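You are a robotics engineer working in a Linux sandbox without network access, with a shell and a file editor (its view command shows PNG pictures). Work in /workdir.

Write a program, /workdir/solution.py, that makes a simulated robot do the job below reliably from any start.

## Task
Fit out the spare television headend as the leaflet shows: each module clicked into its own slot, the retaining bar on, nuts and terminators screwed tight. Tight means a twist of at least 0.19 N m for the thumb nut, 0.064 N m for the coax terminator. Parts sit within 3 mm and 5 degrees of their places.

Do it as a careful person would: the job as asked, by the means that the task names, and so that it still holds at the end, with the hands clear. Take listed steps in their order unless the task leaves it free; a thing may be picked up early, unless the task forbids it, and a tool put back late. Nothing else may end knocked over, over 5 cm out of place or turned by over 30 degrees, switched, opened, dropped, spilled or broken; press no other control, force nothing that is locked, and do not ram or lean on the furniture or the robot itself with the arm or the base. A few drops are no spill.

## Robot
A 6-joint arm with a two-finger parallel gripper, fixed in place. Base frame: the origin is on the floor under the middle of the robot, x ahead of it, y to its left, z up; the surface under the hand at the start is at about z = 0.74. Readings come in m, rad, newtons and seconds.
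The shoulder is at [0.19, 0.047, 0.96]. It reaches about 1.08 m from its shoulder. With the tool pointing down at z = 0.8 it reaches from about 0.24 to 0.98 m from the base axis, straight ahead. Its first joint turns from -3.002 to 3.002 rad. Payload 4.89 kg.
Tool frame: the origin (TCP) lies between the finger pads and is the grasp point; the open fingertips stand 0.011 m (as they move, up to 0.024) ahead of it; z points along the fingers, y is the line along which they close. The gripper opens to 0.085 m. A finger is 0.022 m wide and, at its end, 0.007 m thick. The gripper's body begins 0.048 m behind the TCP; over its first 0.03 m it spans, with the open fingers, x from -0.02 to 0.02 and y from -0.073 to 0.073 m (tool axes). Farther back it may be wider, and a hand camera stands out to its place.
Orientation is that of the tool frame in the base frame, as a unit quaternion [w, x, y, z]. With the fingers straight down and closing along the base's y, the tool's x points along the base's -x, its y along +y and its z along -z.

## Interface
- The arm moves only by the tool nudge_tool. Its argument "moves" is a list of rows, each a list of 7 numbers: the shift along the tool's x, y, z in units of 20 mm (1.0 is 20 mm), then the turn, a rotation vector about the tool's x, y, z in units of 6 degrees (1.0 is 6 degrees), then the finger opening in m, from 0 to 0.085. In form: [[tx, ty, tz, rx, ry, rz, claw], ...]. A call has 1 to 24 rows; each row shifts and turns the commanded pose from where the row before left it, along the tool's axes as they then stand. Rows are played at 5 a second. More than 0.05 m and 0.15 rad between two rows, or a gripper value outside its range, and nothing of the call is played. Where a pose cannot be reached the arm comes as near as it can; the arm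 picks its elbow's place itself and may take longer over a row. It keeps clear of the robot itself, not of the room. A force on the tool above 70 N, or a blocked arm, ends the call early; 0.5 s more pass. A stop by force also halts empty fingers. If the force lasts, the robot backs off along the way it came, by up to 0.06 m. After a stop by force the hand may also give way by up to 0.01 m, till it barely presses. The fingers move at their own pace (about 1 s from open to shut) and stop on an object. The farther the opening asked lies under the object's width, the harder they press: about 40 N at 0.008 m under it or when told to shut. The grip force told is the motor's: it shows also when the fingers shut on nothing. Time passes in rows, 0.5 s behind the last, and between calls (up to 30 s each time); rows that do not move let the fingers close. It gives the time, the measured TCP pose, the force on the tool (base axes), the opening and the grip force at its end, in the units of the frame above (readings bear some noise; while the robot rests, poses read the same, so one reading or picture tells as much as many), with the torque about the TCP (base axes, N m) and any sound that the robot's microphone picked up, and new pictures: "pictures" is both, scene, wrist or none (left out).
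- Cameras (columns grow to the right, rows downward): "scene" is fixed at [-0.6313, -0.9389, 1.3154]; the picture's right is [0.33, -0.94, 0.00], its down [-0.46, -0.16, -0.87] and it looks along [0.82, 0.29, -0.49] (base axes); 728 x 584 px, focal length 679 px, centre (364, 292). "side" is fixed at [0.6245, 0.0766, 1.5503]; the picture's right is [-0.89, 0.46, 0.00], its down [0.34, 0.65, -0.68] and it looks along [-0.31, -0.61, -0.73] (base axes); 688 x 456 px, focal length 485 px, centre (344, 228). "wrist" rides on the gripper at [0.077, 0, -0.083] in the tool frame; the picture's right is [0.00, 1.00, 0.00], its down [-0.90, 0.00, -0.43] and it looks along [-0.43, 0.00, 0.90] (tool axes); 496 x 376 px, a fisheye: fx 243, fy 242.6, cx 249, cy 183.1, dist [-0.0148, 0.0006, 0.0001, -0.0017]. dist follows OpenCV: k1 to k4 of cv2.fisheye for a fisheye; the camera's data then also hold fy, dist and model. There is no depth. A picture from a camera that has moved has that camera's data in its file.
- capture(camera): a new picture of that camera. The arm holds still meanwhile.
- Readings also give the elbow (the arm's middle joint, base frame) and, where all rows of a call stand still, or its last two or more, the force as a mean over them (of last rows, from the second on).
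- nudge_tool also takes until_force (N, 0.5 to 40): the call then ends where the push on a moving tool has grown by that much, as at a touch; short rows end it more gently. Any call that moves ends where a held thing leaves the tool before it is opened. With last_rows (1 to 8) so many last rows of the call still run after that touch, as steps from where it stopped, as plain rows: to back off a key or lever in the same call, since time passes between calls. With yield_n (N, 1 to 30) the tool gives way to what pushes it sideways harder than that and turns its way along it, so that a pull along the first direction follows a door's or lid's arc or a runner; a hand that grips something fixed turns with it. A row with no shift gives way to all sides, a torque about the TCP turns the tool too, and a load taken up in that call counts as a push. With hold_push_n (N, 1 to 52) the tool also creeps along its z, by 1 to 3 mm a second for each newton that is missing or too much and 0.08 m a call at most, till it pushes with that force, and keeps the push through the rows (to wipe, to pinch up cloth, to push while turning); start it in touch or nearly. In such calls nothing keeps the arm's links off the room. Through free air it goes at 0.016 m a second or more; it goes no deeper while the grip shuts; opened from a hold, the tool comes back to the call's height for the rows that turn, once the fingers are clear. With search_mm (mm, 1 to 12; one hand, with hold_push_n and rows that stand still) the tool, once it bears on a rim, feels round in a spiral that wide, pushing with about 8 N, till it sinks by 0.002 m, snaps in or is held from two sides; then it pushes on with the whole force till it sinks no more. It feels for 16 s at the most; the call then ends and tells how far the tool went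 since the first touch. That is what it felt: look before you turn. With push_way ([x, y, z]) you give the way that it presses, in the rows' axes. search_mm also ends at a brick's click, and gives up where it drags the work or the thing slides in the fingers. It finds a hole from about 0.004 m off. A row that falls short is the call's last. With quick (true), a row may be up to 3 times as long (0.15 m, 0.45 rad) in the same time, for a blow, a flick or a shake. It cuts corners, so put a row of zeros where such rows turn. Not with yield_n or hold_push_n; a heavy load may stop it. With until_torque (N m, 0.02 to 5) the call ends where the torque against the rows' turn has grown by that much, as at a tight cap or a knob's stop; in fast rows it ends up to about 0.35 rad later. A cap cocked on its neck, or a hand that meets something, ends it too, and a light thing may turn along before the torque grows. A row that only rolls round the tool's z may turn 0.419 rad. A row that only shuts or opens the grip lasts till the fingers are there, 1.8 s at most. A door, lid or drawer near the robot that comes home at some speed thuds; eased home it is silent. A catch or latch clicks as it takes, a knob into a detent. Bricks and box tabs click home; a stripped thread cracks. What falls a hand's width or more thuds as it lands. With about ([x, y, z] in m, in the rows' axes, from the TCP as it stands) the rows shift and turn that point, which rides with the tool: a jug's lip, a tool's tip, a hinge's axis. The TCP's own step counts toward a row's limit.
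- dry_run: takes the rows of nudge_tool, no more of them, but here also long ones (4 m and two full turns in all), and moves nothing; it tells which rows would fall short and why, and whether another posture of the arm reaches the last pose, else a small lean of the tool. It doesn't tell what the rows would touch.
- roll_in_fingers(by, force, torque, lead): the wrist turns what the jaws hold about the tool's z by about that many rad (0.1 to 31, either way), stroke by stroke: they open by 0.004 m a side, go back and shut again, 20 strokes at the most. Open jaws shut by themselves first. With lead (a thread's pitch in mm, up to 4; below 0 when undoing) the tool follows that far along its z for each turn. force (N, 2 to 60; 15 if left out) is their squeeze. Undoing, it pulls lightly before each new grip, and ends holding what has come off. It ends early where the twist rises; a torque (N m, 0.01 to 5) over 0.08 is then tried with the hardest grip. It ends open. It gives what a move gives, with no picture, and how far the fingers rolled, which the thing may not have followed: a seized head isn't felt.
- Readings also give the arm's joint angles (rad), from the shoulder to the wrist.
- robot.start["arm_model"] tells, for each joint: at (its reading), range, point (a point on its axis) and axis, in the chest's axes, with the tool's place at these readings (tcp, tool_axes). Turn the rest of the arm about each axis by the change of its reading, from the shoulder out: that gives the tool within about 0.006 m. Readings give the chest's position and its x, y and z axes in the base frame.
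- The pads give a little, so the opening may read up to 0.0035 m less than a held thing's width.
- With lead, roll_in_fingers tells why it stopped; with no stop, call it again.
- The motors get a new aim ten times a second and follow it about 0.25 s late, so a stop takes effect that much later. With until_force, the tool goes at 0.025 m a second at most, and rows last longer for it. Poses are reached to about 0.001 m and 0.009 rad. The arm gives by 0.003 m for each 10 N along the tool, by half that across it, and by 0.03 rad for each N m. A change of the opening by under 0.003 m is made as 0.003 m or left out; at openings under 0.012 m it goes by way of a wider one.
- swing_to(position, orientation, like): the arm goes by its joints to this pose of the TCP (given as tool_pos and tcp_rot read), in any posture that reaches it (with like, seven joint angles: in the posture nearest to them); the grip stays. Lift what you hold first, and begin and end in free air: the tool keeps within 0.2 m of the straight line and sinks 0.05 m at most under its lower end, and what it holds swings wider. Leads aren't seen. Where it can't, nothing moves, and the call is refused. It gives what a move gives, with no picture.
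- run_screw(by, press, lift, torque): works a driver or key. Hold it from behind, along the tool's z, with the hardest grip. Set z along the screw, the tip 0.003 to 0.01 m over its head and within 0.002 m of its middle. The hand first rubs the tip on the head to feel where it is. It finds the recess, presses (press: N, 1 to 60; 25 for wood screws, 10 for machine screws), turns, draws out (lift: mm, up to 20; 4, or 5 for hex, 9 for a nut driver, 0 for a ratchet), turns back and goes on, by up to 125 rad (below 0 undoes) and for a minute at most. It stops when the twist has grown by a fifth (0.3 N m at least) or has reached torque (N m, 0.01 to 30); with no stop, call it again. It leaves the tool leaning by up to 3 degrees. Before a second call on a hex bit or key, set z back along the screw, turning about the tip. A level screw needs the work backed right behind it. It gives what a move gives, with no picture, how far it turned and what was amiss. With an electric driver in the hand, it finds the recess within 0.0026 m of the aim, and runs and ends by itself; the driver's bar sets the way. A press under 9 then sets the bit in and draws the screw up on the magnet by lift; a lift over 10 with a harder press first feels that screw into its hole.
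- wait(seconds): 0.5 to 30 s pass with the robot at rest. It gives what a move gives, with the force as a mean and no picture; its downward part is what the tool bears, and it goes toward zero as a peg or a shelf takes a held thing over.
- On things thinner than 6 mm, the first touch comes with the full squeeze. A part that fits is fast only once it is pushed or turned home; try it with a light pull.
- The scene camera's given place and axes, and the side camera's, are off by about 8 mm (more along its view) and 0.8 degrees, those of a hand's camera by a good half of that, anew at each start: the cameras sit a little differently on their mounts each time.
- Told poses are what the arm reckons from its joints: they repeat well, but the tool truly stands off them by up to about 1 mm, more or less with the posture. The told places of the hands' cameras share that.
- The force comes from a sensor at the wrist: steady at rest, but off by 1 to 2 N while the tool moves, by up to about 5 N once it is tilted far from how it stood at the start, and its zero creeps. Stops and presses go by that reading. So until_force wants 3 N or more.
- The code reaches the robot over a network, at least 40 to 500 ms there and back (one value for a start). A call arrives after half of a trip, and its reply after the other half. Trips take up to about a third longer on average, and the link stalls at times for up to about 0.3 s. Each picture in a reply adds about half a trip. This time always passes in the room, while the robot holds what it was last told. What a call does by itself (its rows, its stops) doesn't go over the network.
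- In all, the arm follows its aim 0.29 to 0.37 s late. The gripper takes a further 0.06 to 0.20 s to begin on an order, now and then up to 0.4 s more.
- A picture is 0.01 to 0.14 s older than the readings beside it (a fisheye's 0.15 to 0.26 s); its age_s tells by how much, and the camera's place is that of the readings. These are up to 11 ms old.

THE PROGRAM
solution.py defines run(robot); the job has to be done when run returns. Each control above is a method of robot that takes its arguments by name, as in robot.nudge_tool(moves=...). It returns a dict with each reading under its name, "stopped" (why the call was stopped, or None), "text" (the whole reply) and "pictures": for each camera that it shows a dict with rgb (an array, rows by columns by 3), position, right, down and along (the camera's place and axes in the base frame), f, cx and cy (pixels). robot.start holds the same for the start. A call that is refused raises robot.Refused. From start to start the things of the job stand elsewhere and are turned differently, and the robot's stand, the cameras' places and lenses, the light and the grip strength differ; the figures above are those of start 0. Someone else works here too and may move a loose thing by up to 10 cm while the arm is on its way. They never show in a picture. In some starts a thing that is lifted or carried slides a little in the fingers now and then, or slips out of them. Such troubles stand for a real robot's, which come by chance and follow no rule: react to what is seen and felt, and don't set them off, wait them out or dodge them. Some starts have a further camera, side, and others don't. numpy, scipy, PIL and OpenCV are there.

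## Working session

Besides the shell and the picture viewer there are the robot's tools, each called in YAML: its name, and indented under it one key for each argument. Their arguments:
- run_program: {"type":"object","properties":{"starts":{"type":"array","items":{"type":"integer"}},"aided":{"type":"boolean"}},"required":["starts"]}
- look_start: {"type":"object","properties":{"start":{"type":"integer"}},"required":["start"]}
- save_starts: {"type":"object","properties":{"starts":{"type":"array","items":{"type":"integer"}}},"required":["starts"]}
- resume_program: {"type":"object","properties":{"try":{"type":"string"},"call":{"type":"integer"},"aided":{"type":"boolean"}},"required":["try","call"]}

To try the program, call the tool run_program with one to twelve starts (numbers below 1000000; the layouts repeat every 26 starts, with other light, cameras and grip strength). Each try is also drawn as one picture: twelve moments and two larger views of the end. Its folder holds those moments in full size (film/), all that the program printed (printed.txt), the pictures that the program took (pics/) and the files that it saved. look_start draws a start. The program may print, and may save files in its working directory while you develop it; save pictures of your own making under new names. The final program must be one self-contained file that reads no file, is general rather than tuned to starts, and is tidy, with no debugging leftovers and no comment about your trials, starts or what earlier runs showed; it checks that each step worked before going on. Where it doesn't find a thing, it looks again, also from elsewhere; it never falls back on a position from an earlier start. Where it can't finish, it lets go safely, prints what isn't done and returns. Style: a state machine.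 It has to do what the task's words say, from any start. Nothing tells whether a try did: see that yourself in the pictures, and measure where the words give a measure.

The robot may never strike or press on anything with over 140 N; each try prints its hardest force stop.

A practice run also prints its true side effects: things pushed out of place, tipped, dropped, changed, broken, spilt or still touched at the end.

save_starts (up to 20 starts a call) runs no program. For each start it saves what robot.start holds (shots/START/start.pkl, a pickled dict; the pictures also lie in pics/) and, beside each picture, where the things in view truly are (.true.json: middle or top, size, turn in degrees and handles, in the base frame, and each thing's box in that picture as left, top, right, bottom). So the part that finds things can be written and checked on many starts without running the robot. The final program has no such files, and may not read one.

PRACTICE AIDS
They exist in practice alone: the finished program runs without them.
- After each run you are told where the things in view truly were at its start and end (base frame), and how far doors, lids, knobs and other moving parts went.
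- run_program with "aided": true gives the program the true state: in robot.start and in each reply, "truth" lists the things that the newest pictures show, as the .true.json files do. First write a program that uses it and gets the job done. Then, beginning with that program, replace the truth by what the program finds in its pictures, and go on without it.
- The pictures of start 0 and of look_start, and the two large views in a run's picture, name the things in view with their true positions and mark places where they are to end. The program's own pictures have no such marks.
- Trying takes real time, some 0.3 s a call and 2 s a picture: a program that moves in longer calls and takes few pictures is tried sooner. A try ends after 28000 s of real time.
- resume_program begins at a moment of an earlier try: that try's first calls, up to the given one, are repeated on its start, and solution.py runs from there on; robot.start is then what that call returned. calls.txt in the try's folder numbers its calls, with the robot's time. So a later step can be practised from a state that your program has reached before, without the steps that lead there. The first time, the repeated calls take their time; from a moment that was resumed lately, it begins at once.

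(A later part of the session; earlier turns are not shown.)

```bash
cd /workdir && wc -l src/* && ls dev && cat src/head.txt && cat src/a_geom.py
```

```text
      0 src/__pycache__
    154 src/a_geom.py
    155 src/b_shape.py
     98 src/c_models.py
    106 src/d_space.py
    156 src/e_view.py
    102 src/f1_edges.py
    108 src/f2_kinds.py
    118 src/f3_search.py
    339 src/f4_scene.py
    168 src/g_arm.py
    129 src/h_plan.py
      6 src/head.txt
    441 src/i_job.py
     42 src/tracing.py
   2122 totalwc: src/__pycache__: Is a directory
```

```bash
cd /workdir && cat src/b_shape.py src/c_models.py
```

```text
from a_geom import *  # BUILD-DROP


# --------------------------------------------------------------------------------------------
# Shapes: unions of upright prisms, for drawing outlines and for keeping clear
# --------------------------------------------------------------------------------------------
class Prism:
    """A convex polygon (counter-clockwise) drawn out along z, with edges rounded by `bevel`."""

    def __init__(self, corners, z0, z1, bevel=0.0, smooth=False, at=np.eye(4)):
        corners = np.array(corners, float)
        n = len(corners)
        along = unit(np.roll(corners, -1, axis=0) - corners)
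        sides = np.column_stack([along[:, 1], -along[:, 0], np.zeros(n)])
        before = np.roll(sides, 1, axis=0)
        inset = (sides + before) / (1 + np.sum(sides * before, axis=1, keepdims=True))
        low = np.column_stack([corners, np.full(n, z0 + bevel)]) - bevel * inset
        high = low + UP * (z1 - z0 - 2 * bevel)
        ups = np.tile(UP, (n, 1))
        R = at[:3, :3]
        self.starts = apply(at, np.vstack([low, high, low]))
        self.ends = apply(at, np.vstack([np.roll(low, -1, axis=0), np.roll(high, -1, axis=0), high]))
        self.faces = np.stack([np.vstack([sides, sides, sides]), np.vstack([-ups, ups, before])], 1) @ R.T
        self.bevel = np.full(3 * n, bevel)
        self.smooth = np.repeat([False, False, smooth], n)
        self.normals = np.vstack([sides, UP, -UP]) @ R.T
        depths = np.r_[np.sum(sides[:, :2] * corners, axis=1), z1, -z0]
        self.depths = depths + self.normals @ at[:3, 3]
        self.corners = apply(at, np.column_stack([np.tile(corners, (2, 1)), np.repeat([z0, z1], n)]))
        least, most = np.r_[corners.min(axis=0), z0], np.r_[corners.max(axis=0), z1]
        self.middle, self.half = at @ shift(*(least + most) / 2), (most - least) / 2
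        self.rounding = self.half[:2].min() if smooth else 0.0

    def distance(self, points):
        """Signed distance of points from the prism; too small rather than too large near edges."""
        return (points @ self.normals.T - self.depths).max(axis=-1)

    def entry(self, eye, points, grow):
        """The share of the way from the eye to each point that is free of the prism, grown by `grow`."""
        rate = (points - eye) @ self.normals.T
        rate[np.abs(rate) < 1e-12] = 1e-12
        t = (self.depths + grow - self.normals @ eye) / rate
        enter = np.where(rate < 0, t, 0).max(axis=1)
        return np.where(enter < np.where(rate > 0, t, 1).min(axis=1), np.minimum(enter, 1), 1)


def box(x, y, z, bevel=0.0, at=np.eye(4)):
    """A box from ranges in mm; a single number is a width about zero."""
    (x0, x1), (y0, y1), (z0, z1) = [MM * np.array((-r / 2, r / 2) if np.isscalar(r) else r) for r in (x, y, z)]
    return Prism([(x0, y0), (x1, y0), (x1, y1), (x0, y1)], z0, z1, bevel * MM, at=at)


def cylinder(diameter, z, xy=(0, 0), bevel=0.0, sides=20, at=np.eye(4)):
    """An upright cylinder, in mm."""
    a = np.arange(sides) * 2 * np.pi / sides
    corners = np.column_stack([np.cos(a), np.sin(a)]) * diameter / (1 + np.cos(np.pi / sides)) + xy
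    return Prism(corners * MM, z[0] * MM, z[1] * MM, bevel * MM, smooth=True, at=at)


class Shape:
    def __init__(self, *prisms):
        self.prisms = prisms
        for name in ("starts", "ends", "faces", "bevel", "smooth", "corners"):
            setattr(self, name, np.concatenate([getattr(p, name) for p in prisms]))
        self.owner = np.concatenate([np.full(len(p.bevel), i) for i, p in enumerate(prisms)])
        self.low, self.high = self.corners.min(axis=0), self.corners.max(axis=0)
        self.centre = (self.low + self.high) / 2
        self.bounds = np.array(list(itertools.product(*zip(self.low, self.high))))
        self.radius = np.linalg.norm(self.corners - self.centre, axis=1).max()

    def distance(self, points):
        return np.min([p.distance(points) for p in self.prisms], axis=0)

    def facets(self, count):
        """Points spread evenly over the surface, and their normals, each as long as its share of the area."""
        hulls = [ConvexHull(prism.corners) for prism in self.prisms]
        a, b, c = np.vstack([hull.points[hull.simplices] for hull in hulls]).transpose(1, 0, 2)
        normals = np.vstack([hull.equations[:, :3] for hull in hulls])
        area = np.cumsum(np.linalg.norm(np.cross(b - a, c - a), axis=1) / 2)
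        i = np.searchsorted(area, (np.arange(count) + 0.5) / count * area[-1])
        uv = (0.3 + np.arange(count)[:, None] * (0.754878, 0.569840)) % 1
        uv = np.where(uv.sum(axis=1, keepdims=True) > 1, 1 - uv, uv)
        points = a[i] + uv[:, :1] * (b - a)[i] + uv[:, 1:] * (c - a)[i]
        outside = self.distance(points + 0.1 * MM * normals[i]) > 0
        return points[outside], normals[i][outside] * area[-1] / count

    def patches(self):
        """Corners of convex pieces, short enough for a fisheye to draw them nearly straight."""
        patches = []
        for prism in self.prisms:
            local = apply(inv(prism.middle), prism.corners)
            cuts = [np.linspace(-h, h, int(h / 0.03) + 2) for h in prism.half]
            for cell in itertools.product(*[zip(c, c[1:]) for c in cuts]):
                patches.append(apply(prism.middle, np.clip(local, *np.transpose(cell))))
        return patches

    def surface(self, spacing):
        """Points spread over the corners, the edges and the faces."""
        edge, fraction = self.stations(spacing)
        points = [self.corners, self.starts[edge] + fraction[:, None] * (self.ends - self.starts)[edge]]
        for prism in self.prisms:
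            low, high = np.split(prism.corners, 2)
            for corner, side, up in zip(low, np.roll(low, -1, axis=0) - low, high - low):
                a, b = [np.linspace(0, 1, int(np.linalg.norm(v) / spacing / 1.5) + 2)[1:-1] for v in (side, up)]
                points.append((corner + a[:, None, None] * side + b[:, None] * up).reshape(-1, 3))
        points = np.vstack(points)
        cells = np.round(points[len(self.corners):] / spacing).astype(int)
        return np.vstack([self.corners, points[len(self.corners) + np.unique(cells, axis=0, return_index=True)[1]]])

    def stations(self, spacing):
        """Edge numbers and fractions of points spread along the edges."""
        length = np.linalg.norm(self.ends - self.starts, axis=1)
        count = np.maximum(1, np.round(length / spacing)).astype(int)
        edge = np.repeat(np.arange(len(count)), count)
        first = np.repeat(np.cumsum(count) - count, count)
        return edge, (np.arange(len(edge)) - first + 0.5) / count[edge]

    def creases(self, count):
        """Points spread along the edges, a step along the edge from each, the faces beside it, and its smoothness."""
        length = np.linalg.norm(self.ends - self.starts, axis=1)
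        spacing = length.sum() / count
        edge, fraction = self.stations(spacing)
        along, faces = (self.ends - self.starts)[edge], self.faces[edge]
        points = self.starts[edge] + fraction[:, None] * along + self.bevel[edge, None] * unit(faces.sum(axis=1))
        across = (faces[:, 0] - faces[:, 1]) * 0.3 * MM
        free = np.minimum(self.distance(points + across), self.distance(points - across)) > -0.05 * MM
        steps = along / np.bincount(edge)[edge, None]
        return points[free], steps[free], faces[free], (self.smooth | (self.bevel > 1.2 * MM))[edge][free]

    def edge_points(self, eye, edge, fraction):
        """Points on the edges as the eye sees them, their tangents and outward ways, and the faces in view."""
        along = self.ends[edge] - self.starts[edge]
        points = self.starts[edge] + fraction[:, None] * along
        faces = self.faces[edge]
        ray = unit(eye - points)
        front = np.sum(np.einsum("nij,nj->ni", faces, ray) > 0, axis=1)
        middle = unit(faces.sum(axis=1))
        outward = unit(np.cross(along, ray))
        outward *= np.where(np.sum(outward * middle, axis=1) < 0, -1, 1)[:, None]
        points += self.bevel[edge, None] * np.where(front[:, None] == 1, outward, middle)
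        return points, unit(along), outward, front

    def outline(self, eye, spacing):
        """The stations that the eye sees, on rims and on sharp creases."""
        edge, fraction = self.stations(spacing)
        points, _, _, front = self.edge_points(eye, edge, fraction)
        keep = (front == 1) | ((front == 2) & ~self.smooth[edge] & (self.bevel[edge] < 1.2 * MM))
        edge, fraction, points = edge[keep], fraction[keep], points[keep]
        across = (self.faces[edge, 0] - self.faces[edge, 1]) * 0.3 * MM
        keep = np.ones(len(edge), bool)
        for i, prism in enumerate(self.prisms):
            joined = np.minimum(prism.distance(points + across), prism.distance(points - across)) < 0
            keep &= (self.owner[edge] == i) | ~(joined | (prism.entry(eye, points, -0.1 * MM) < 1))
        return edge[keep], fraction[keep]
from b_shape import *  # BUILD-DROP

# --------------------------------------------------------------------------------------------
# The hand, and the things of the job (sizes in mm)
# --------------------------------------------------------------------------------------------
ALONG_X = frame((0, 0, 0), (0, 0, 1), (1, 0, 0))  # a prism's profile in y and z, drawn out along x


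def slab(profile, x):
    x0, x1 = (-x / 2, x / 2) if np.isscalar(x) else x
    profile = np.array(profile, float)
    order = cv2.convexHull(profile.astype(np.float32), returnPoints=False).ravel()
    return Prism(profile[order] * MM, x0 * MM, x1 * MM, at=ALONG_X)


def finger_reach(opening):
    """How far the fingertips stand ahead of the TCP."""
    swing = 37.6 - (85 - opening / MM) / 2
    return (11 + 0.94 * (np.sqrt(57.15 ** 2 - swing ** 2) - 43)) * MM


class Hand:
    """The gripper at one opening: its fingers' shape, and balls that cover it with a safety margin."""

    def __init__(self, opening):
        inner, tip = opening / MM / 2, finger_reach(opening) / MM
        joint = np.array([inner + 7.8, tip - 44.6])
        turn = np.arctan2(37.6, 43) - np.arctan2(joint[0] - 12.7, joint[1] + 76.6)
        knuckle = joint + (17.8, -6.2)
        crank = np.array([30.6, -83.1]) + 31.7 * np.array([np.cos(turn - 0.12), np.sin(turn - 0.12)])

        def link(a, b, radius):
            along = radius * unit(np.subtract(b, a))
            across = np.array([-along[1], along[0]])
            return [end + way * along * k + side * across * (1.4 - k)
                    for end, way in ((a, -1), (b, 1)) for side in (-1, 1) for k in (0.4, 1)]

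        pad = [(inner, tip), (inner + 7.2, tip), (inner + 7.8, tip - 37.5), (inner, tip - 37.5)]
        back = [(inner + 7, tip - 3), (inner + 11, tip - 5), (inner + 14.5, tip - 42), (inner + 2, tip - 42)]
        pieces = [(pad, 22, 1.0), (back, 15, 1.5), (link(joint, knuckle, 6.5), 27, 2.5), (link(knuckle, crank, 7), 27, 3),
                  (link(joint, (12.7, -76.6), 6.5), 39, 2.5), (link(crank, (30.6, -83.1), 7), 27, 3)]
        prisms, balls = [], []
        for profile, width, margin in pieces:
            for side in (-1, 1):
                prisms.append(slab(np.array(profile) * (side, 1), width))
                points = Shape(prisms[-1]).surface((5 if margin < 2 else 11) * MM)
                balls.append(np.column_stack([points, np.full(len(points), margin * MM)]))
        self.pads = len(balls[0]) + len(balls[1])
        self.shape = Shape(*prisms, box(40, 50, (-90, -50)), box(66, 84, (-130, -72)))
        body = [(x, y, -60, 12) for x in (-11, 0, 11) for y in (-15, 0, 15)]
        body += [(x, y, z, 20) for x in (-16, 16) for y in (-24, 0, 24) for z in (-86, -102)]
        body += [(0, 0, z, 46) for z in range(-122, -240, -20)]
        body += [(-42, y, z, 21) for y in (-18, 0, 18) for z in (-101, -116)]
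        body += [(x, y, z, r) for y in (-12, 12) for x, z, r in ((81, -99, 22), (88, -112, 20), (55, -122, 16))]
        self.balls = np.vstack(balls + [np.array(body) * MM])

    @staticmethod
    @functools.lru_cache(maxsize=None)
    def in_mm(opening):
        return Hand(opening * MM)

    @staticmethod
    def at(opening):
        return Hand.in_mm(int(np.clip(round(opening / MM), 0, 85)))


PLATE = 91  # top of the chassis over the table
STUDS, STUD_Y, STUD_TOP, WASHER_TOP = (-175.2, 124.2), -44, 118.5, 95.4
PORT_X, PORTS, PORT_TOP = 166.4, (-16, 26), 104
HANDLE_Y, HANDLE_TOP, FLANGE, BODY = 12.5, 27, 2.5, 72
POCKETS, IN_POCKET = list(itertools.product((-69, -23, 23, 69), (-55, 55))), 85.5
BAR_HEIGHT, NUT_HEIGHT, TERMINATOR_HEIGHT = 14, 17, 20


def chassis_shape():
    """The chassis stands on the origin, its ports toward +x and its studs along the front, at -y."""
    prisms = [box(380, 104, (PLATE - 2, PLATE)), box(380, 76.5, (3, PLATE - 1.5)), box(382, 102, (0, 3))]
    for x in STUDS:
        prisms += [cylinder(5.5, (WASHER_TOP, STUD_TOP), (x, STUD_Y), sides=12),
                   cylinder(15, (WASHER_TOP - 1, WASHER_TOP), (x, STUD_Y), sides=12)]
    for y in PORTS:
        prisms += [cylinder(9, (PLATE + 2.5, PORT_TOP), (PORT_X, y), sides=12),
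                   cylinder(14, (PLATE, PLATE + 2.5), sides=6, at=shift(PORT_X * MM, y * MM) @ rot_z(np.pi / 2))]
    return Shape(*prisms)


def module_shape(thick, plug=True):
    """A module hangs from the origin, which lies on the underside of its flange; its handle is toward +y."""
    half = BODY / 2
    profile = [(side * y, z) for side in (-1, 1) for y, z in ((half, 0), (half, 3 - BODY), (half - 3, -BODY))]
    prisms = [slab(profile, thick), box(thick + 3, (-48, 44), (0, FLANGE)),
              box(12, (HANDLE_Y - 18, HANDLE_Y + 18), (0.5, HANDLE_TOP), bevel=2.5)]
    return Shape(*prisms, *[box(4, (-3, 27), (-BODY - 8, -BODY))] * plug)


def easel_shape():
    """The leaflet leans back from the origin, toward +y, over its foot."""
    return Shape(box(420, (0, 1), (0, 297), at=rot_x(-28 * DEG)), box(420, (2, 190), (0, 1)))
```

```bash
cd /workdir && cat src/d_space.py src/g_arm.py
```

```text
from c_models import *  # BUILD-DROP

# --------------------------------------------------------------------------------------------
# Keeping clear
# --------------------------------------------------------------------------------------------
PEDESTAL = Shape(box((-300, 170), 480, (0, 805)), cylinder(190, (800, 1040), (60, 0)))
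FAR = 0.05  # room beyond this is not told apart


class Solids:
    """Placed shapes, as boxes and cylinders to measure distances from."""

    def __init__(self, placed):
        prisms = [(prism, T @ prism.middle) for shape, T in placed for prism in shape.prisms]
        self.origin = np.array([T[:3, 3] for _, T in prisms])
        self.axes = np.array([T[:3, :3] for _, T in prisms])
        self.half = np.array([prism.half for prism, _ in prisms])
        self.rounding = np.array([prism.rounding for prism, _ in prisms])
        self.extent = np.einsum("nij,nj->ni", np.abs(self.axes), self.half)

    def room(self, balls):
        """The least distance from any of the balls (x, y, z, radius)."""
        points, radius = balls[:, :3], balls[:, 3:]
        low, high = (points - radius).min(axis=0) - FAR, (points + radius).max(axis=0) + FAR
        near = np.all((self.origin + self.extent > low) & (self.origin - self.extent < high), axis=1)
        if not near.any():
            return FAR
        out = np.abs((points - self.origin[near, None]) @ self.axes[near]) - self.half[near, None]
        rounding = self.rounding[near, None]

        def joined(a, b):
            return np.sqrt(np.maximum(a, 0) ** 2 + np.maximum(b, 0) ** 2) + np.minimum(np.maximum(a, b), 0)

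        distance = joined(joined(out[..., 0] + rounding, out[..., 1] + rounding) - rounding, out[..., 2])
        return min(FAR, (distance - radius.T).min())


def carried(T, balls):
    return np.column_stack([apply(T, balls[:, :3]), balls[:, 3]])


class Space:
    """The room that the table, the placed shapes and the robot itself leave to the arm."""

    DOUBT = 2 * MM

    def __init__(self, kinematics, table, placed):
        self.kin, self.table = kinematics, table
        self.solids = Solids(list(placed) + [(PEDESTAL, np.eye(4))])

    def room_of(self, balls):
        return min(self.solids.room(balls) - self.DOUBT, (balls[:, 2] - balls[:, 3]).min() - self.table)

    def arm_room(self, q):
        shoulder, elbow, wrist, tool = self.kin.links(q)
        upper = apply(shoulder, [(0, self.kin.offset, z) for z in np.linspace(0, self.kin.upper, 8)])
        fore = apply(elbow, [(0, 0.01, z) for z in np.linspace(0, self.kin.fore, 8)])
        joints = apply(wrist, [(0, self.kin.offset, 0), (self.kin.wrist, self.kin.offset, 0)])
        hand = apply(tool, [(0, 0, 0.0), (0, 0.045, -0.06), (0, -0.045, -0.06), (0.07, 0, -0.11), (0, 0, -0.15)])
        apart = np.linalg.norm(hand[:, None] - np.vstack([upper, fore]), axis=2).min()
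        balls = np.column_stack([np.vstack([fore[3:], joints]), np.full(7, 0.07)])
        return min(self.room_of(balls), apart - 0.095)

    def room(self, T, opening, load=None, q=None):
        """Room left to the hand, its load (balls in the tool frame) and the arm; below zero if there is none."""
        q = self.kin.solve(T) if q is None else q
        if q is None:
            return -1.0
        hand = Hand.at(opening).balls
        room = self.room_of(carried(T, hand if load is None else np.vstack([hand, load])))
        return room if room < -FAR else min(room, self.arm_room(q))

    def raised(self, T, rise):
        """Joint angles for the pose lifted by `rise`, drawn in toward the base where the reach needs it."""
        inward = -unit(np.r_[T[:2, 3] - self.kin.base[:2], 0])
        for pull in (0, 0.02, 0.05, 0.09, 0.14, -0.04, -0.08):
            q = self.kin.solve(shift(*(rise * UP + pull * inward)) @ T)
            if q is not None:
                return q
        return None

    def route(self, q_from, goal, opening, load=None, margin=0.018):
        """Joint waypoints of the lowest clear way to the goal, or None."""
        q_to, start = self.kin.solve(goal), self.kin.forward(q_from)
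        if q_to is None:
            return None
        ends = [(T[:3, 3], self.room(T, opening, load, q)) for T, q in ((start, q_from), (goal, q_to))]

        def clear(a, b):
            count = int(np.abs(b - a) @ (1.0, 0.9, 0.6, 0.35, 0.3, 0.2) / 0.015) + 1
            for i in sorted(range(count + 1), key=lambda i: (i % 4, i)):
                q = a + (b - a) * i / count
                T = self.kin.forward(q)
                need = min(margin, *[room - 1.5 * MM + 0.2 * max(0, np.linalg.norm(T[:3, 3] - p) - 0.1) for p, room in ends])
                if self.room(T, opening, load, q) < need:
                    return False
            return True

        def over(q, T):
            rises = [(0, q)] + [(rise, self.raised(T, rise)) for rise in (0.025, 0.05, 0.08, 0.11, 0.15, 0.2, 0.27, 0.35)]
            return [(rise, top, functools.cache(functools.partial(clear, q, top))) for rise, top in rises if top is not None]

        for up, down in sorted(itertools.product(over(q_from, start), over(q_to, goal)), key=lambda pair: pair[0][0] + pair[1][0]):
            if up[2]() and down[2]() and clear(up[1], down[1]):
                return [q_from, up[1], down[1], q_to]
        return None
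from h_plan import *  # BUILD-DROP


# --------------------------------------------------------------------------------------------
# The arm
# --------------------------------------------------------------------------------------------
class Setback(Exception):
    """A step did not work; the job looks again and goes on."""


class Dropped(Setback):
    """The held part has left the fingers."""


def tool_pose(reply):
    w, x, y, z = reply["tcp_rot"]
    return pose(reply["tool_pos"], Rotation.from_quat([x, y, z, w]).as_rotvec())


class Arm:
    def __init__(self, robot):
        self.robot = robot
        self.kin = Kinematics(robot.start)
        self.heard = ""  # every sound since this was last cleared
        self.take(robot.start)
        self.aim = self.tool  # the commanded pose, from which the next row counts
        self.claw = min(self.opening, 0.085)
        self.held_width = None
        self.camera = Camera(robot.start["pictures"]["wrist"], self.tool)

    def take(self, reply):
        self.reply = reply
        self.tool = tool_pose(reply)
        self.q = np.delete(reply["joint angles"], 2)
        self.opening = reply["opening"]
        self.stopped = reply["stopped"] or ""
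        self.heard += str(reply.get("heard", ""))
        self.force = np.array(reply.get("mean force", reply["contact_force"]))

    def play(self, poses, still=0, **options):
        """Runs the tool through the poses. Tells whether it got to the end."""
        poses = list(poses)
        poses += [poses[-1] if poses else self.aim] * still
        calls = -(-len(poses) // 24)
        for part in np.array_split(np.arange(len(poses)), calls):
            rows, aim = [], self.aim
            for i in part:
                step, aim = inv(aim) @ poses[i], poses[i]
                rows.append([*(step[:3, 3] / 0.02).tolist(), *(rotvec_of(step) / (6 * DEG)).tolist(), float(self.claw)])
            extra = {key: value for key, value in options.items() if key != "pictures" or part[-1] == len(poses) - 1}
            self.take(self.robot.nudge_tool(moves=rows, **extra))
            self.aim = aim
            trace_call(self, len(rows), extra)  # BUILD-DROP
            if self.stopped or "hold_push_n" in options:
                self.aim = self.tool
                break
        if self.held_width and self.opening < self.held_width - 5 * MM:
            raise Dropped("it slipped out of the fingers")
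        return not self.stopped

    def line(self, goal, step=0.02, **options):
        distance, angle = gap(self.aim, goal)
        count = int(max(distance / step, angle / 0.1)) + 1
        return self.play([blend(self.aim, goal, (i + 1) / count) for i in range(count)], **options)

    def follow(self, route, step, **options):
        """Runs along joint waypoints, easing in and out at each, and comes to rest."""
        poses = []
        for a, b in zip(route, route[1:]):
            fine = [self.kin.forward(q) for q in np.linspace(a, b, 21)]
            length = np.cumsum([0] + [max(np.divide(gap(A, B), (step, 0.125))) for A, B in zip(fine, fine[1:])])
            if length[-1] > 0.01:
                speeds = np.minimum(1, 0.4 * np.arange(1, int(length[-1]) + 4))
                speeds = np.minimum(speeds, speeds[::-1])
                marks = np.interp(np.cumsum(speeds) / speeds.sum() * length[-1], length, np.linspace(0, 1, 21))
                poses += [self.kin.forward(a + (b - a) * mark) for mark in [*marks, 1]]
        arrived = self.play(poses, still=2, **options)
        if arrived:
            self.aim = blend(self.aim, self.tool, 0.5)
        return arrived

    def touch(self, goal, force):
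        """Creeps toward the goal. Tells whether the tool met something on the way."""
        return not self.line(goal, step=1.5 * MM, until_force=force, still=2)

    def grip(self, opening):
        self.claw = opening
        self.play([], still=1)

    def roll(self, thread):
        self.take(self.robot.roll_in_fingers(by=12, torque=thread.torque, lead=thread.pitch))
        self.aim, self.claw = self.tool, self.opening
        trace_call(self, 0, dict(roll=thread))  # BUILD-DROP

    def look(self):
        """The picture that came with the last reply, or a new one."""
        picture = (self.reply.get("pictures") or {}).get("wrist") or self.robot.capture(camera="wrist")["pictures"]["wrist"]
        view = View(self.camera, picture, self.tool, self.opening)
        trace_view(self, view, picture)  # BUILD-DROP
        return view


class Pilot:
    """Takes the hand and its load through the known scene."""

    def __init__(self, arm, scene):
        self.arm, self.scene = arm, scene
        self.load = None  # the held part's surface, in the tool's frame

    def space(self):
        return self.scene.space(self.arm.kin)

    def travel(self, goals, opening=None, **options):
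        """Goes to the first of the goals to which there is a clear way, and returns it; None if there is none."""
        arm, space = self.arm, self.space()
        opening = arm.claw if opening is None else opening
        width = arm.opening if self.load is not None else min(opening, arm.claw)
        for goal in goals:
            route = space.route(arm.q, goal, width, self.load)
            if route is not None:
                if opening < arm.claw:
                    arm.grip(opening)
                if not arm.follow(route, 0.045 if self.load is None else 0.03, **options):
                    raise Setback(f"the arm was stopped: {arm.stopped}")
                if opening > arm.claw:
                    arm.grip(opening)
                return goal
        return None

    def reach(self, *goals, **options):
        goal = self.travel(goals, **options)
        if goal is None:
            raise Setback("there is no clear way")
        return goal

    def viewpoints(self, target, distance, wish, roll, subject, unlike):
        """Tool poses for a look at the target, each with a cost."""
        arm = self.arm
        directions = [-UP, wish] + [np.array([np.sin(t) * np.cos(a), np.sin(t) * np.sin(a), -np.cos(t)])
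                                    for t in np.radians([14, 28, 42, 56]) for a in np.arange(12) * 30 * DEG]
        points = target[None] if subject is None else apply(subject.pose, subject.kind.facets[0][::4])
        others = [] if subject is None else self.scene.placed(subject)
        for direction in directions:
            if any(direction @ unit(target - view.eye) > np.cos(26 * DEG) for view in unlike):
                continue
            eye = target - distance * direction
            cost = np.arccos(min(1, direction @ wish)) + 1.5 * np.mean(sight(eye, points + 0.01 * unit(eye - points), others, 0) < 1)
            for turn in np.arange(12) * 30 * DEG if roll is None else roll + np.radians([0, 20, -20]):
                T = frame(eye, (np.cos(turn), np.sin(turn), 0), direction) @ inv(arm.camera.mount)
                q = arm.kin.solve(T) if T[2, 2] < -0.45 else None
                if q is not None and q[2] > 0.3:
                    yield cost + 0.12 * np.abs(q - arm.q).max() + 0.3 * np.arccos(-T[2, 2]), T

    def look_at(self, target, distance, wish=-UP, roll=None, subject=None, unlike=()):
        """A list with one view of the target, from another side than those it is to be unlike; empty if there is no way."""
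        arm, space = self.arm, self.space()
        opening = arm.claw if self.load is not None else 0.085
        options = [(cost + 0.6 * (far - 1), T) for far in (1, 1.35, 1.9)
                   for cost, T in self.viewpoints(np.asarray(target), far * distance, unit(wish), roll, subject, unlike)]
        goals = (T for _, T in sorted(options, key=lambda option: option[0]) if space.room(T, opening, self.load) > 0.02)
        wanted = dict(pictures="wrist") if opening <= arm.claw else {}
        return [] if self.travel(itertools.islice(goals, 12), opening, **wanted) is None else [arm.look()]

    def look_round(self, target, distance, count, subject=None, wish=-UP):
        views = []
        for _ in range(count):
            views += self.look_at(target, distance, wish, subject=subject, unlike=views)
        return views
```

```bash
cd /workdir && cat src/head.txt src/a_geom.py src/h_plan.py
```

```text
"""Fits out the spare television headend: modules, retaining bar, thumb nuts and terminators.

The things are found with the wrist camera, by fitting their known shapes to its pictures. A part
that cannot be taken in a hold that suits its place is put down on bare table and taken anew. Each
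step is checked by sight, touch or sound; after a setback the hand backs off and looks again.
"""
import collections
import copy
import functools
import itertools

import cv2
import numpy as np
from scipy.spatial import ConvexHull
from scipy.spatial.transform import Rotation

# --------------------------------------------------------------------------------------------
# Poses are 4 x 4 matrices; lengths are in metres and angles in radians.
# --------------------------------------------------------------------------------------------
MM = 1e-3
DEG = np.pi / 180
UP = np.array([0.0, 0.0, 1.0])


def pose(xyz=(0, 0, 0), rotvec=(0, 0, 0)):
    T = np.eye(4)
    T[:3, :3] = cv2.Rodrigues(np.array(rotvec, float))[0]
    T[:3, 3] = xyz
    return T


def shift(x=0.0, y=0.0, z=0.0):
    return pose((x, y, z))


def rot_x(a):
    return pose(rotvec=(a, 0, 0))


def rot_y(a):
    return pose(rotvec=(0, a, 0))


def rot_z(a):
    return pose(rotvec=(0, 0, a))


def inv(T):
    out = np.eye(4)
    out[:3, :3] = T[:3, :3].T
    out[:3, 3] = -T[:3, :3].T @ T[:3, 3]
    return out


def apply(T, points):
    return np.asarray(points, float) @ T[:3, :3].T + T[:3, 3]


def unit(v):
    v = np.asarray(v, float)
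    return v / np.maximum(np.linalg.norm(v, axis=-1, keepdims=True), 1e-12)


def ramp(x, zero, one):
    return np.clip((x - zero) / (one - zero), 0, 1)


def wrap(a):
    return (a + np.pi) % (2 * np.pi) - np.pi


def rotvec_of(T):
    return Rotation.from_matrix(T[:3, :3]).as_rotvec()


def yaw_of(T):
    return np.arctan2(T[1, 0], T[0, 0])


def gap(A, B):
    """Distance and angle between two poses."""
    return np.linalg.norm(A[:3, 3] - B[:3, 3]), np.linalg.norm(rotvec_of(inv(A) @ B))


def blend(A, B, s):
    T = A @ pose(rotvec=s * rotvec_of(inv(A) @ B))
    T[:3, 3] = (1 - s) * A[:3, 3] + s * B[:3, 3]
    return T


def frame(origin, y_axis, z_axis):
    T = np.eye(4)
    T[:3, 2] = unit(z_axis)
    T[:3, 0] = unit(np.cross(y_axis, z_axis))
    T[:3, 1] = np.cross(T[:3, 2], T[:3, 0])
    T[:3, 3] = origin
    return T


DOWN = rot_y(np.pi)


class Kinematics:
    """Closed-form model of the arm, in the elbow-up, wrist-down posture."""

    def __init__(self, start):
        model = start["arm_model"]
        points = np.array(model["point"]) + start["chest position"]
        tcp = np.array(model["tcp"]) + start["chest position"]
        side = np.array(model["axis"][1])
        tool_z = np.array(model["axis"][6])

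        def in_plane(v):
            return np.linalg.norm(v - side * (v @ side))

        self.base = points[0]
        self.upper = in_plane(points[3] - points[1])
        self.fore = in_plane(points[4] - points[3])
        self.offset = (points[5] - points[0]) @ side
        self.wrist = -(tcp - points[5]) @ np.array(model["axis"][5])
        self.hand = (tcp - points[5]) @ tool_z
        self.limits = np.delete(np.array(model["range"]), 2, axis=0)

    def links(self, q):
        """Frames of the shoulder, the elbow, the wrist's first joint and the tool."""
        shoulder = shift(*self.base) @ rot_z(q[0]) @ rot_y(q[1])
        elbow = shoulder @ shift(z=self.upper) @ rot_y(q[2])
        wrist = elbow @ shift(z=self.fore) @ rot_y(-q[3])
        tool = (wrist @ shift(self.wrist, self.offset) @ rot_x(np.pi / 2 - q[4]) @ DOWN
                @ rot_z(q[5]) @ shift(z=self.hand))
        return shoulder, elbow, wrist, tool

    def forward(self, q):
        return self.links(q)[3]

    def solve(self, T):
        """Joint angles for a tool pose, or None where the arm cannot take it."""
        z = T[:3, 2]
        centre = T[:3, 3] - self.hand * z - self.base
        radius = np.hypot(centre[0], centre[1])
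        if radius < self.offset + 0.08:
            return None
        q0 = wrap(np.arctan2(centre[1], centre[0]) - np.arcsin(self.offset / radius))
        out = np.array([np.cos(q0), np.sin(q0), 0.0])
        side = np.array([-out[1], out[0], 0.0])
        q4 = np.arccos(np.clip(z @ side, -1, 1))
        pitch = np.arctan2(-z @ out, -z[2])
        ahead = np.cos(pitch) * out - np.sin(pitch) * UP
        q5 = np.arctan2(T[:3, 1] @ ahead, -T[:3, 0] @ ahead)
        joint = centre - self.wrist * ahead
        r, h = joint @ out, joint[2]
        cos_elbow = (r * r + h * h - self.upper ** 2 - self.fore ** 2) / (2 * self.upper * self.fore)
        if abs(cos_elbow) > 1:
            return None
        q2 = np.arccos(cos_elbow)
        q1 = np.arctan2(r, h) - np.arctan2(self.fore * np.sin(q2), self.upper + self.fore * cos_elbow)
        q = np.array([q0, q1, q2, q1 + q2 - pitch, q4, q5])
        margin = np.array([0.05, 0.05, 0.15, 0.05, 0.05, 0.06])
        inside = np.all(q > self.limits[:, 0] + margin) and np.all(q < self.limits[:, 1] - margin)
        return q if inside and 0.4 < q4 < np.pi - 0.4 else None
from f4_scene import *  # BUILD-DROP

# --------------------------------------------------------------------------------------------
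# Choosing holds
# --------------------------------------------------------------------------------------------
STAND_OFF = 0.06  # the hand comes to a part, and leaves it, along this much of its own axis
LIFT = 0.025  # a part leaves the table, and comes to it, straight up and down over this height
LET_GO = 0.012  # a module may be let go this far above its seat

Hold = collections.namedtuple("Hold", "cost tool")
Move = collections.namedtuple("Move", "grasp tool lift target to_seat")


def load_of(part, T):
    """The part's surface as balls, for its pose in any frame."""
    points = apply(T, part.kind.skin)
    return np.column_stack([points, np.zeros(len(points))])


class Place:
    """A pose in which a part is picked up or put down; it leaves or comes from `rise` above."""

    def __init__(self, kind, space, T, rise):
        self.kind, self.space, self.pose, self.rise = kind, space, T, rise
        self.hold = functools.cache(self.best_hold)

    def best_hold(self, grasp):
        kin, reachable = self.space.kin, []
        for T in self.pose @ self.kind.turns @ grasp.tool:
            q = kin.solve(T) if T[2, 2] < -0.2 else None
            if q is not None:
                reachable.append(Hold(0.4 * (1 + T[2, 2]) + 0.6 * ramp(q[2], 0.6, 0.15) + 0.15 * ramp(abs(q[5]), 0.5, 3), T))
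        best = Hold(np.inf, None)
        for cost, T in sorted(reachable, key=lambda hold: hold.cost):
            if cost < best.cost:
                best = min(best, Hold(cost + self.crowding(T, grasp), T), key=lambda hold: hold.cost)
        return best

    def crowding(self, T, grasp):
        """The cost of having little room around a tool pose; infinite if the hand cannot come, grip and leave."""
        stations = [(T, grasp.gape), (T, grasp.width), (shift(z=self.rise) @ T, grasp.width)]
        stations += [(T @ shift(z=-back), grasp.gape) for back in (0.02, 0.04, STAND_OFF)]
        qs = [self.space.kin.solve(S) for S, _ in stations]
        if any(q is None for q in qs) or np.ptp(qs, axis=0).max() > 1.2:
            return np.inf
        least = FAR
        for (S, opening), q in zip(stations, qs):
            least = min(least, self.space.room(S, opening, q=q))
            if least < 0:
                return np.inf
        return 0.5 * ramp(least, 0.006, 0)


class Planner:
    """Finds the next move of a part: to its seat if one hold will do, else to a free spot on the table."""

    def __init__(self, scene, kinematics, part):
        self.scene, self.part, self.kind = scene, part, part.kind
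        self.space = scene.space(kinematics, part)
        slack = LET_GO * part.is_module
        self.seat = Place(self.kind, self.space, shift(z=slack) @ scene.seat(part), part.hover - slack)
        self.onward = functools.cache(self.best_onward)
        self.pick = functools.cache(self.best_pick)

    def stops(self):
        """Poses on bare table, well within reach, in which the part may rest."""
        scene, kind = self.scene, self.kind
        points, bare = scene.floor[::4, ::4].reshape(-1, 3), scene.bare[::4, ::4].ravel()
        reach = np.linalg.norm((points - self.space.kin.base)[:, :2], axis=1)
        room = np.min([bare] + [shape.distance(apply(inv(T), points + 0.01 * UP)) for shape, T in scene.placed(self.part)], axis=0)
        worth = np.minimum(room, 0.15) - 0.5 * np.maximum(abs(reach - 0.55) - 0.1, 0) - 0.1 * np.linalg.norm(points - self.seat.pose[:3, 3], axis=1)
        worth[room < kind.girth / 2 + 0.03] = -np.inf
        stops = []
        while len(stops) < 12 * (1 + len(kind.rests)) and worth.max() > -np.inf:
            point = points[worth.argmax()]
            worth[np.linalg.norm(points - point, axis=1) < 0.15] = -np.inf
            poses = np.array([shift(*point[:2], scene.table) @ turn @ rest for rest in kind.rests for turn in [np.eye(4), *SPINS]])
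            for T in poses[kind.unlike(poses, np.zeros(len(poses)), len(poses), MM)]:
                if self.space.solids.room(load_of(self.part, T)) > 0.025:
                    stops.append(Place(kind, self.space, T, LIFT))
        return stops

    def best_onward(self, grasp, stops_left):
        """The cost to the end for the part held in a grasp, and the place where it goes next."""
        if stops_left == 0:
            return self.seat.hold(grasp).cost if grasp.final else np.inf, self.seat
        options = [(self.pick(stop, stops_left - 1)[0] + stop.hold(grasp).cost, stop)
                   for stop in self.stops if self.pick(stop, stops_left - 1)[0] < np.inf]
        return min(options, key=lambda option: option[0], default=(np.inf, None))

    def best_pick(self, place, stops_left):
        """The cost to the end for the part lying in a place, and the grasp to take it in."""
        best = np.inf, None
        for grasp in self.kind.grasps:
            if grasp.cost < best[0] and (grasp.final or stops_left) and place.hold(grasp).cost < np.inf:
                cost = grasp.cost + place.hold(grasp).cost + self.onward(grasp, stops_left)[0]
                best = min(best, (cost, grasp), key=lambda option: option[0])
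        return best

    def lift_off(self):
        """How far the part has to rise to be clear of what it stands in or leans on."""
        rises = np.arange(LIFT, 0.13, 0.005)
        return next((r for r in rises if self.space.room_of(load_of(self.part, shift(z=r - 0.008) @ self.part.pose)) > 0.003), rises[-1])

    def move(self, grasp, tool, lift, held, place):
        """The target is the part's pose: in the chassis's frame for its seat, else in the base frame."""
        target = place.hold(grasp).tool @ held
        return Move(grasp, tool, lift, self.part.seat @ inv(place.pose) @ target if place is self.seat else target, place is self.seat)

    def from_rest(self):
        source = Place(self.kind, self.space, self.part.pose, self.lift_off())
        for stops in range(3):
            cost, grasp = self.pick(source, stops)
            if cost < np.inf:
                note(f"  plan cost {cost:.2f} stops {stops} grasp {self.kind.grasps.index(grasp)} w{grasp.width * 1e3:.0f} lift {source.rise:.3f}")  # BUILD-DROP
                tool = source.hold(grasp).tool
                return self.move(grasp, tool, source.rise, inv(tool) @ self.part.pose, self.onward(grasp, stops)[1])
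        return None

    def from_hand(self, grasp, held, set_down):
        """The same for a part that is in the fingers already; with `set_down` it goes to the table in any case."""
        grasp = copy.copy(grasp)
        grasp.tool = inv(held)
        for stops in range(set_down, 3):
            cost, place = self.onward(grasp, stops)
            if cost < np.inf:
                return self.move(grasp, None, 0, held, place)
        return None
```

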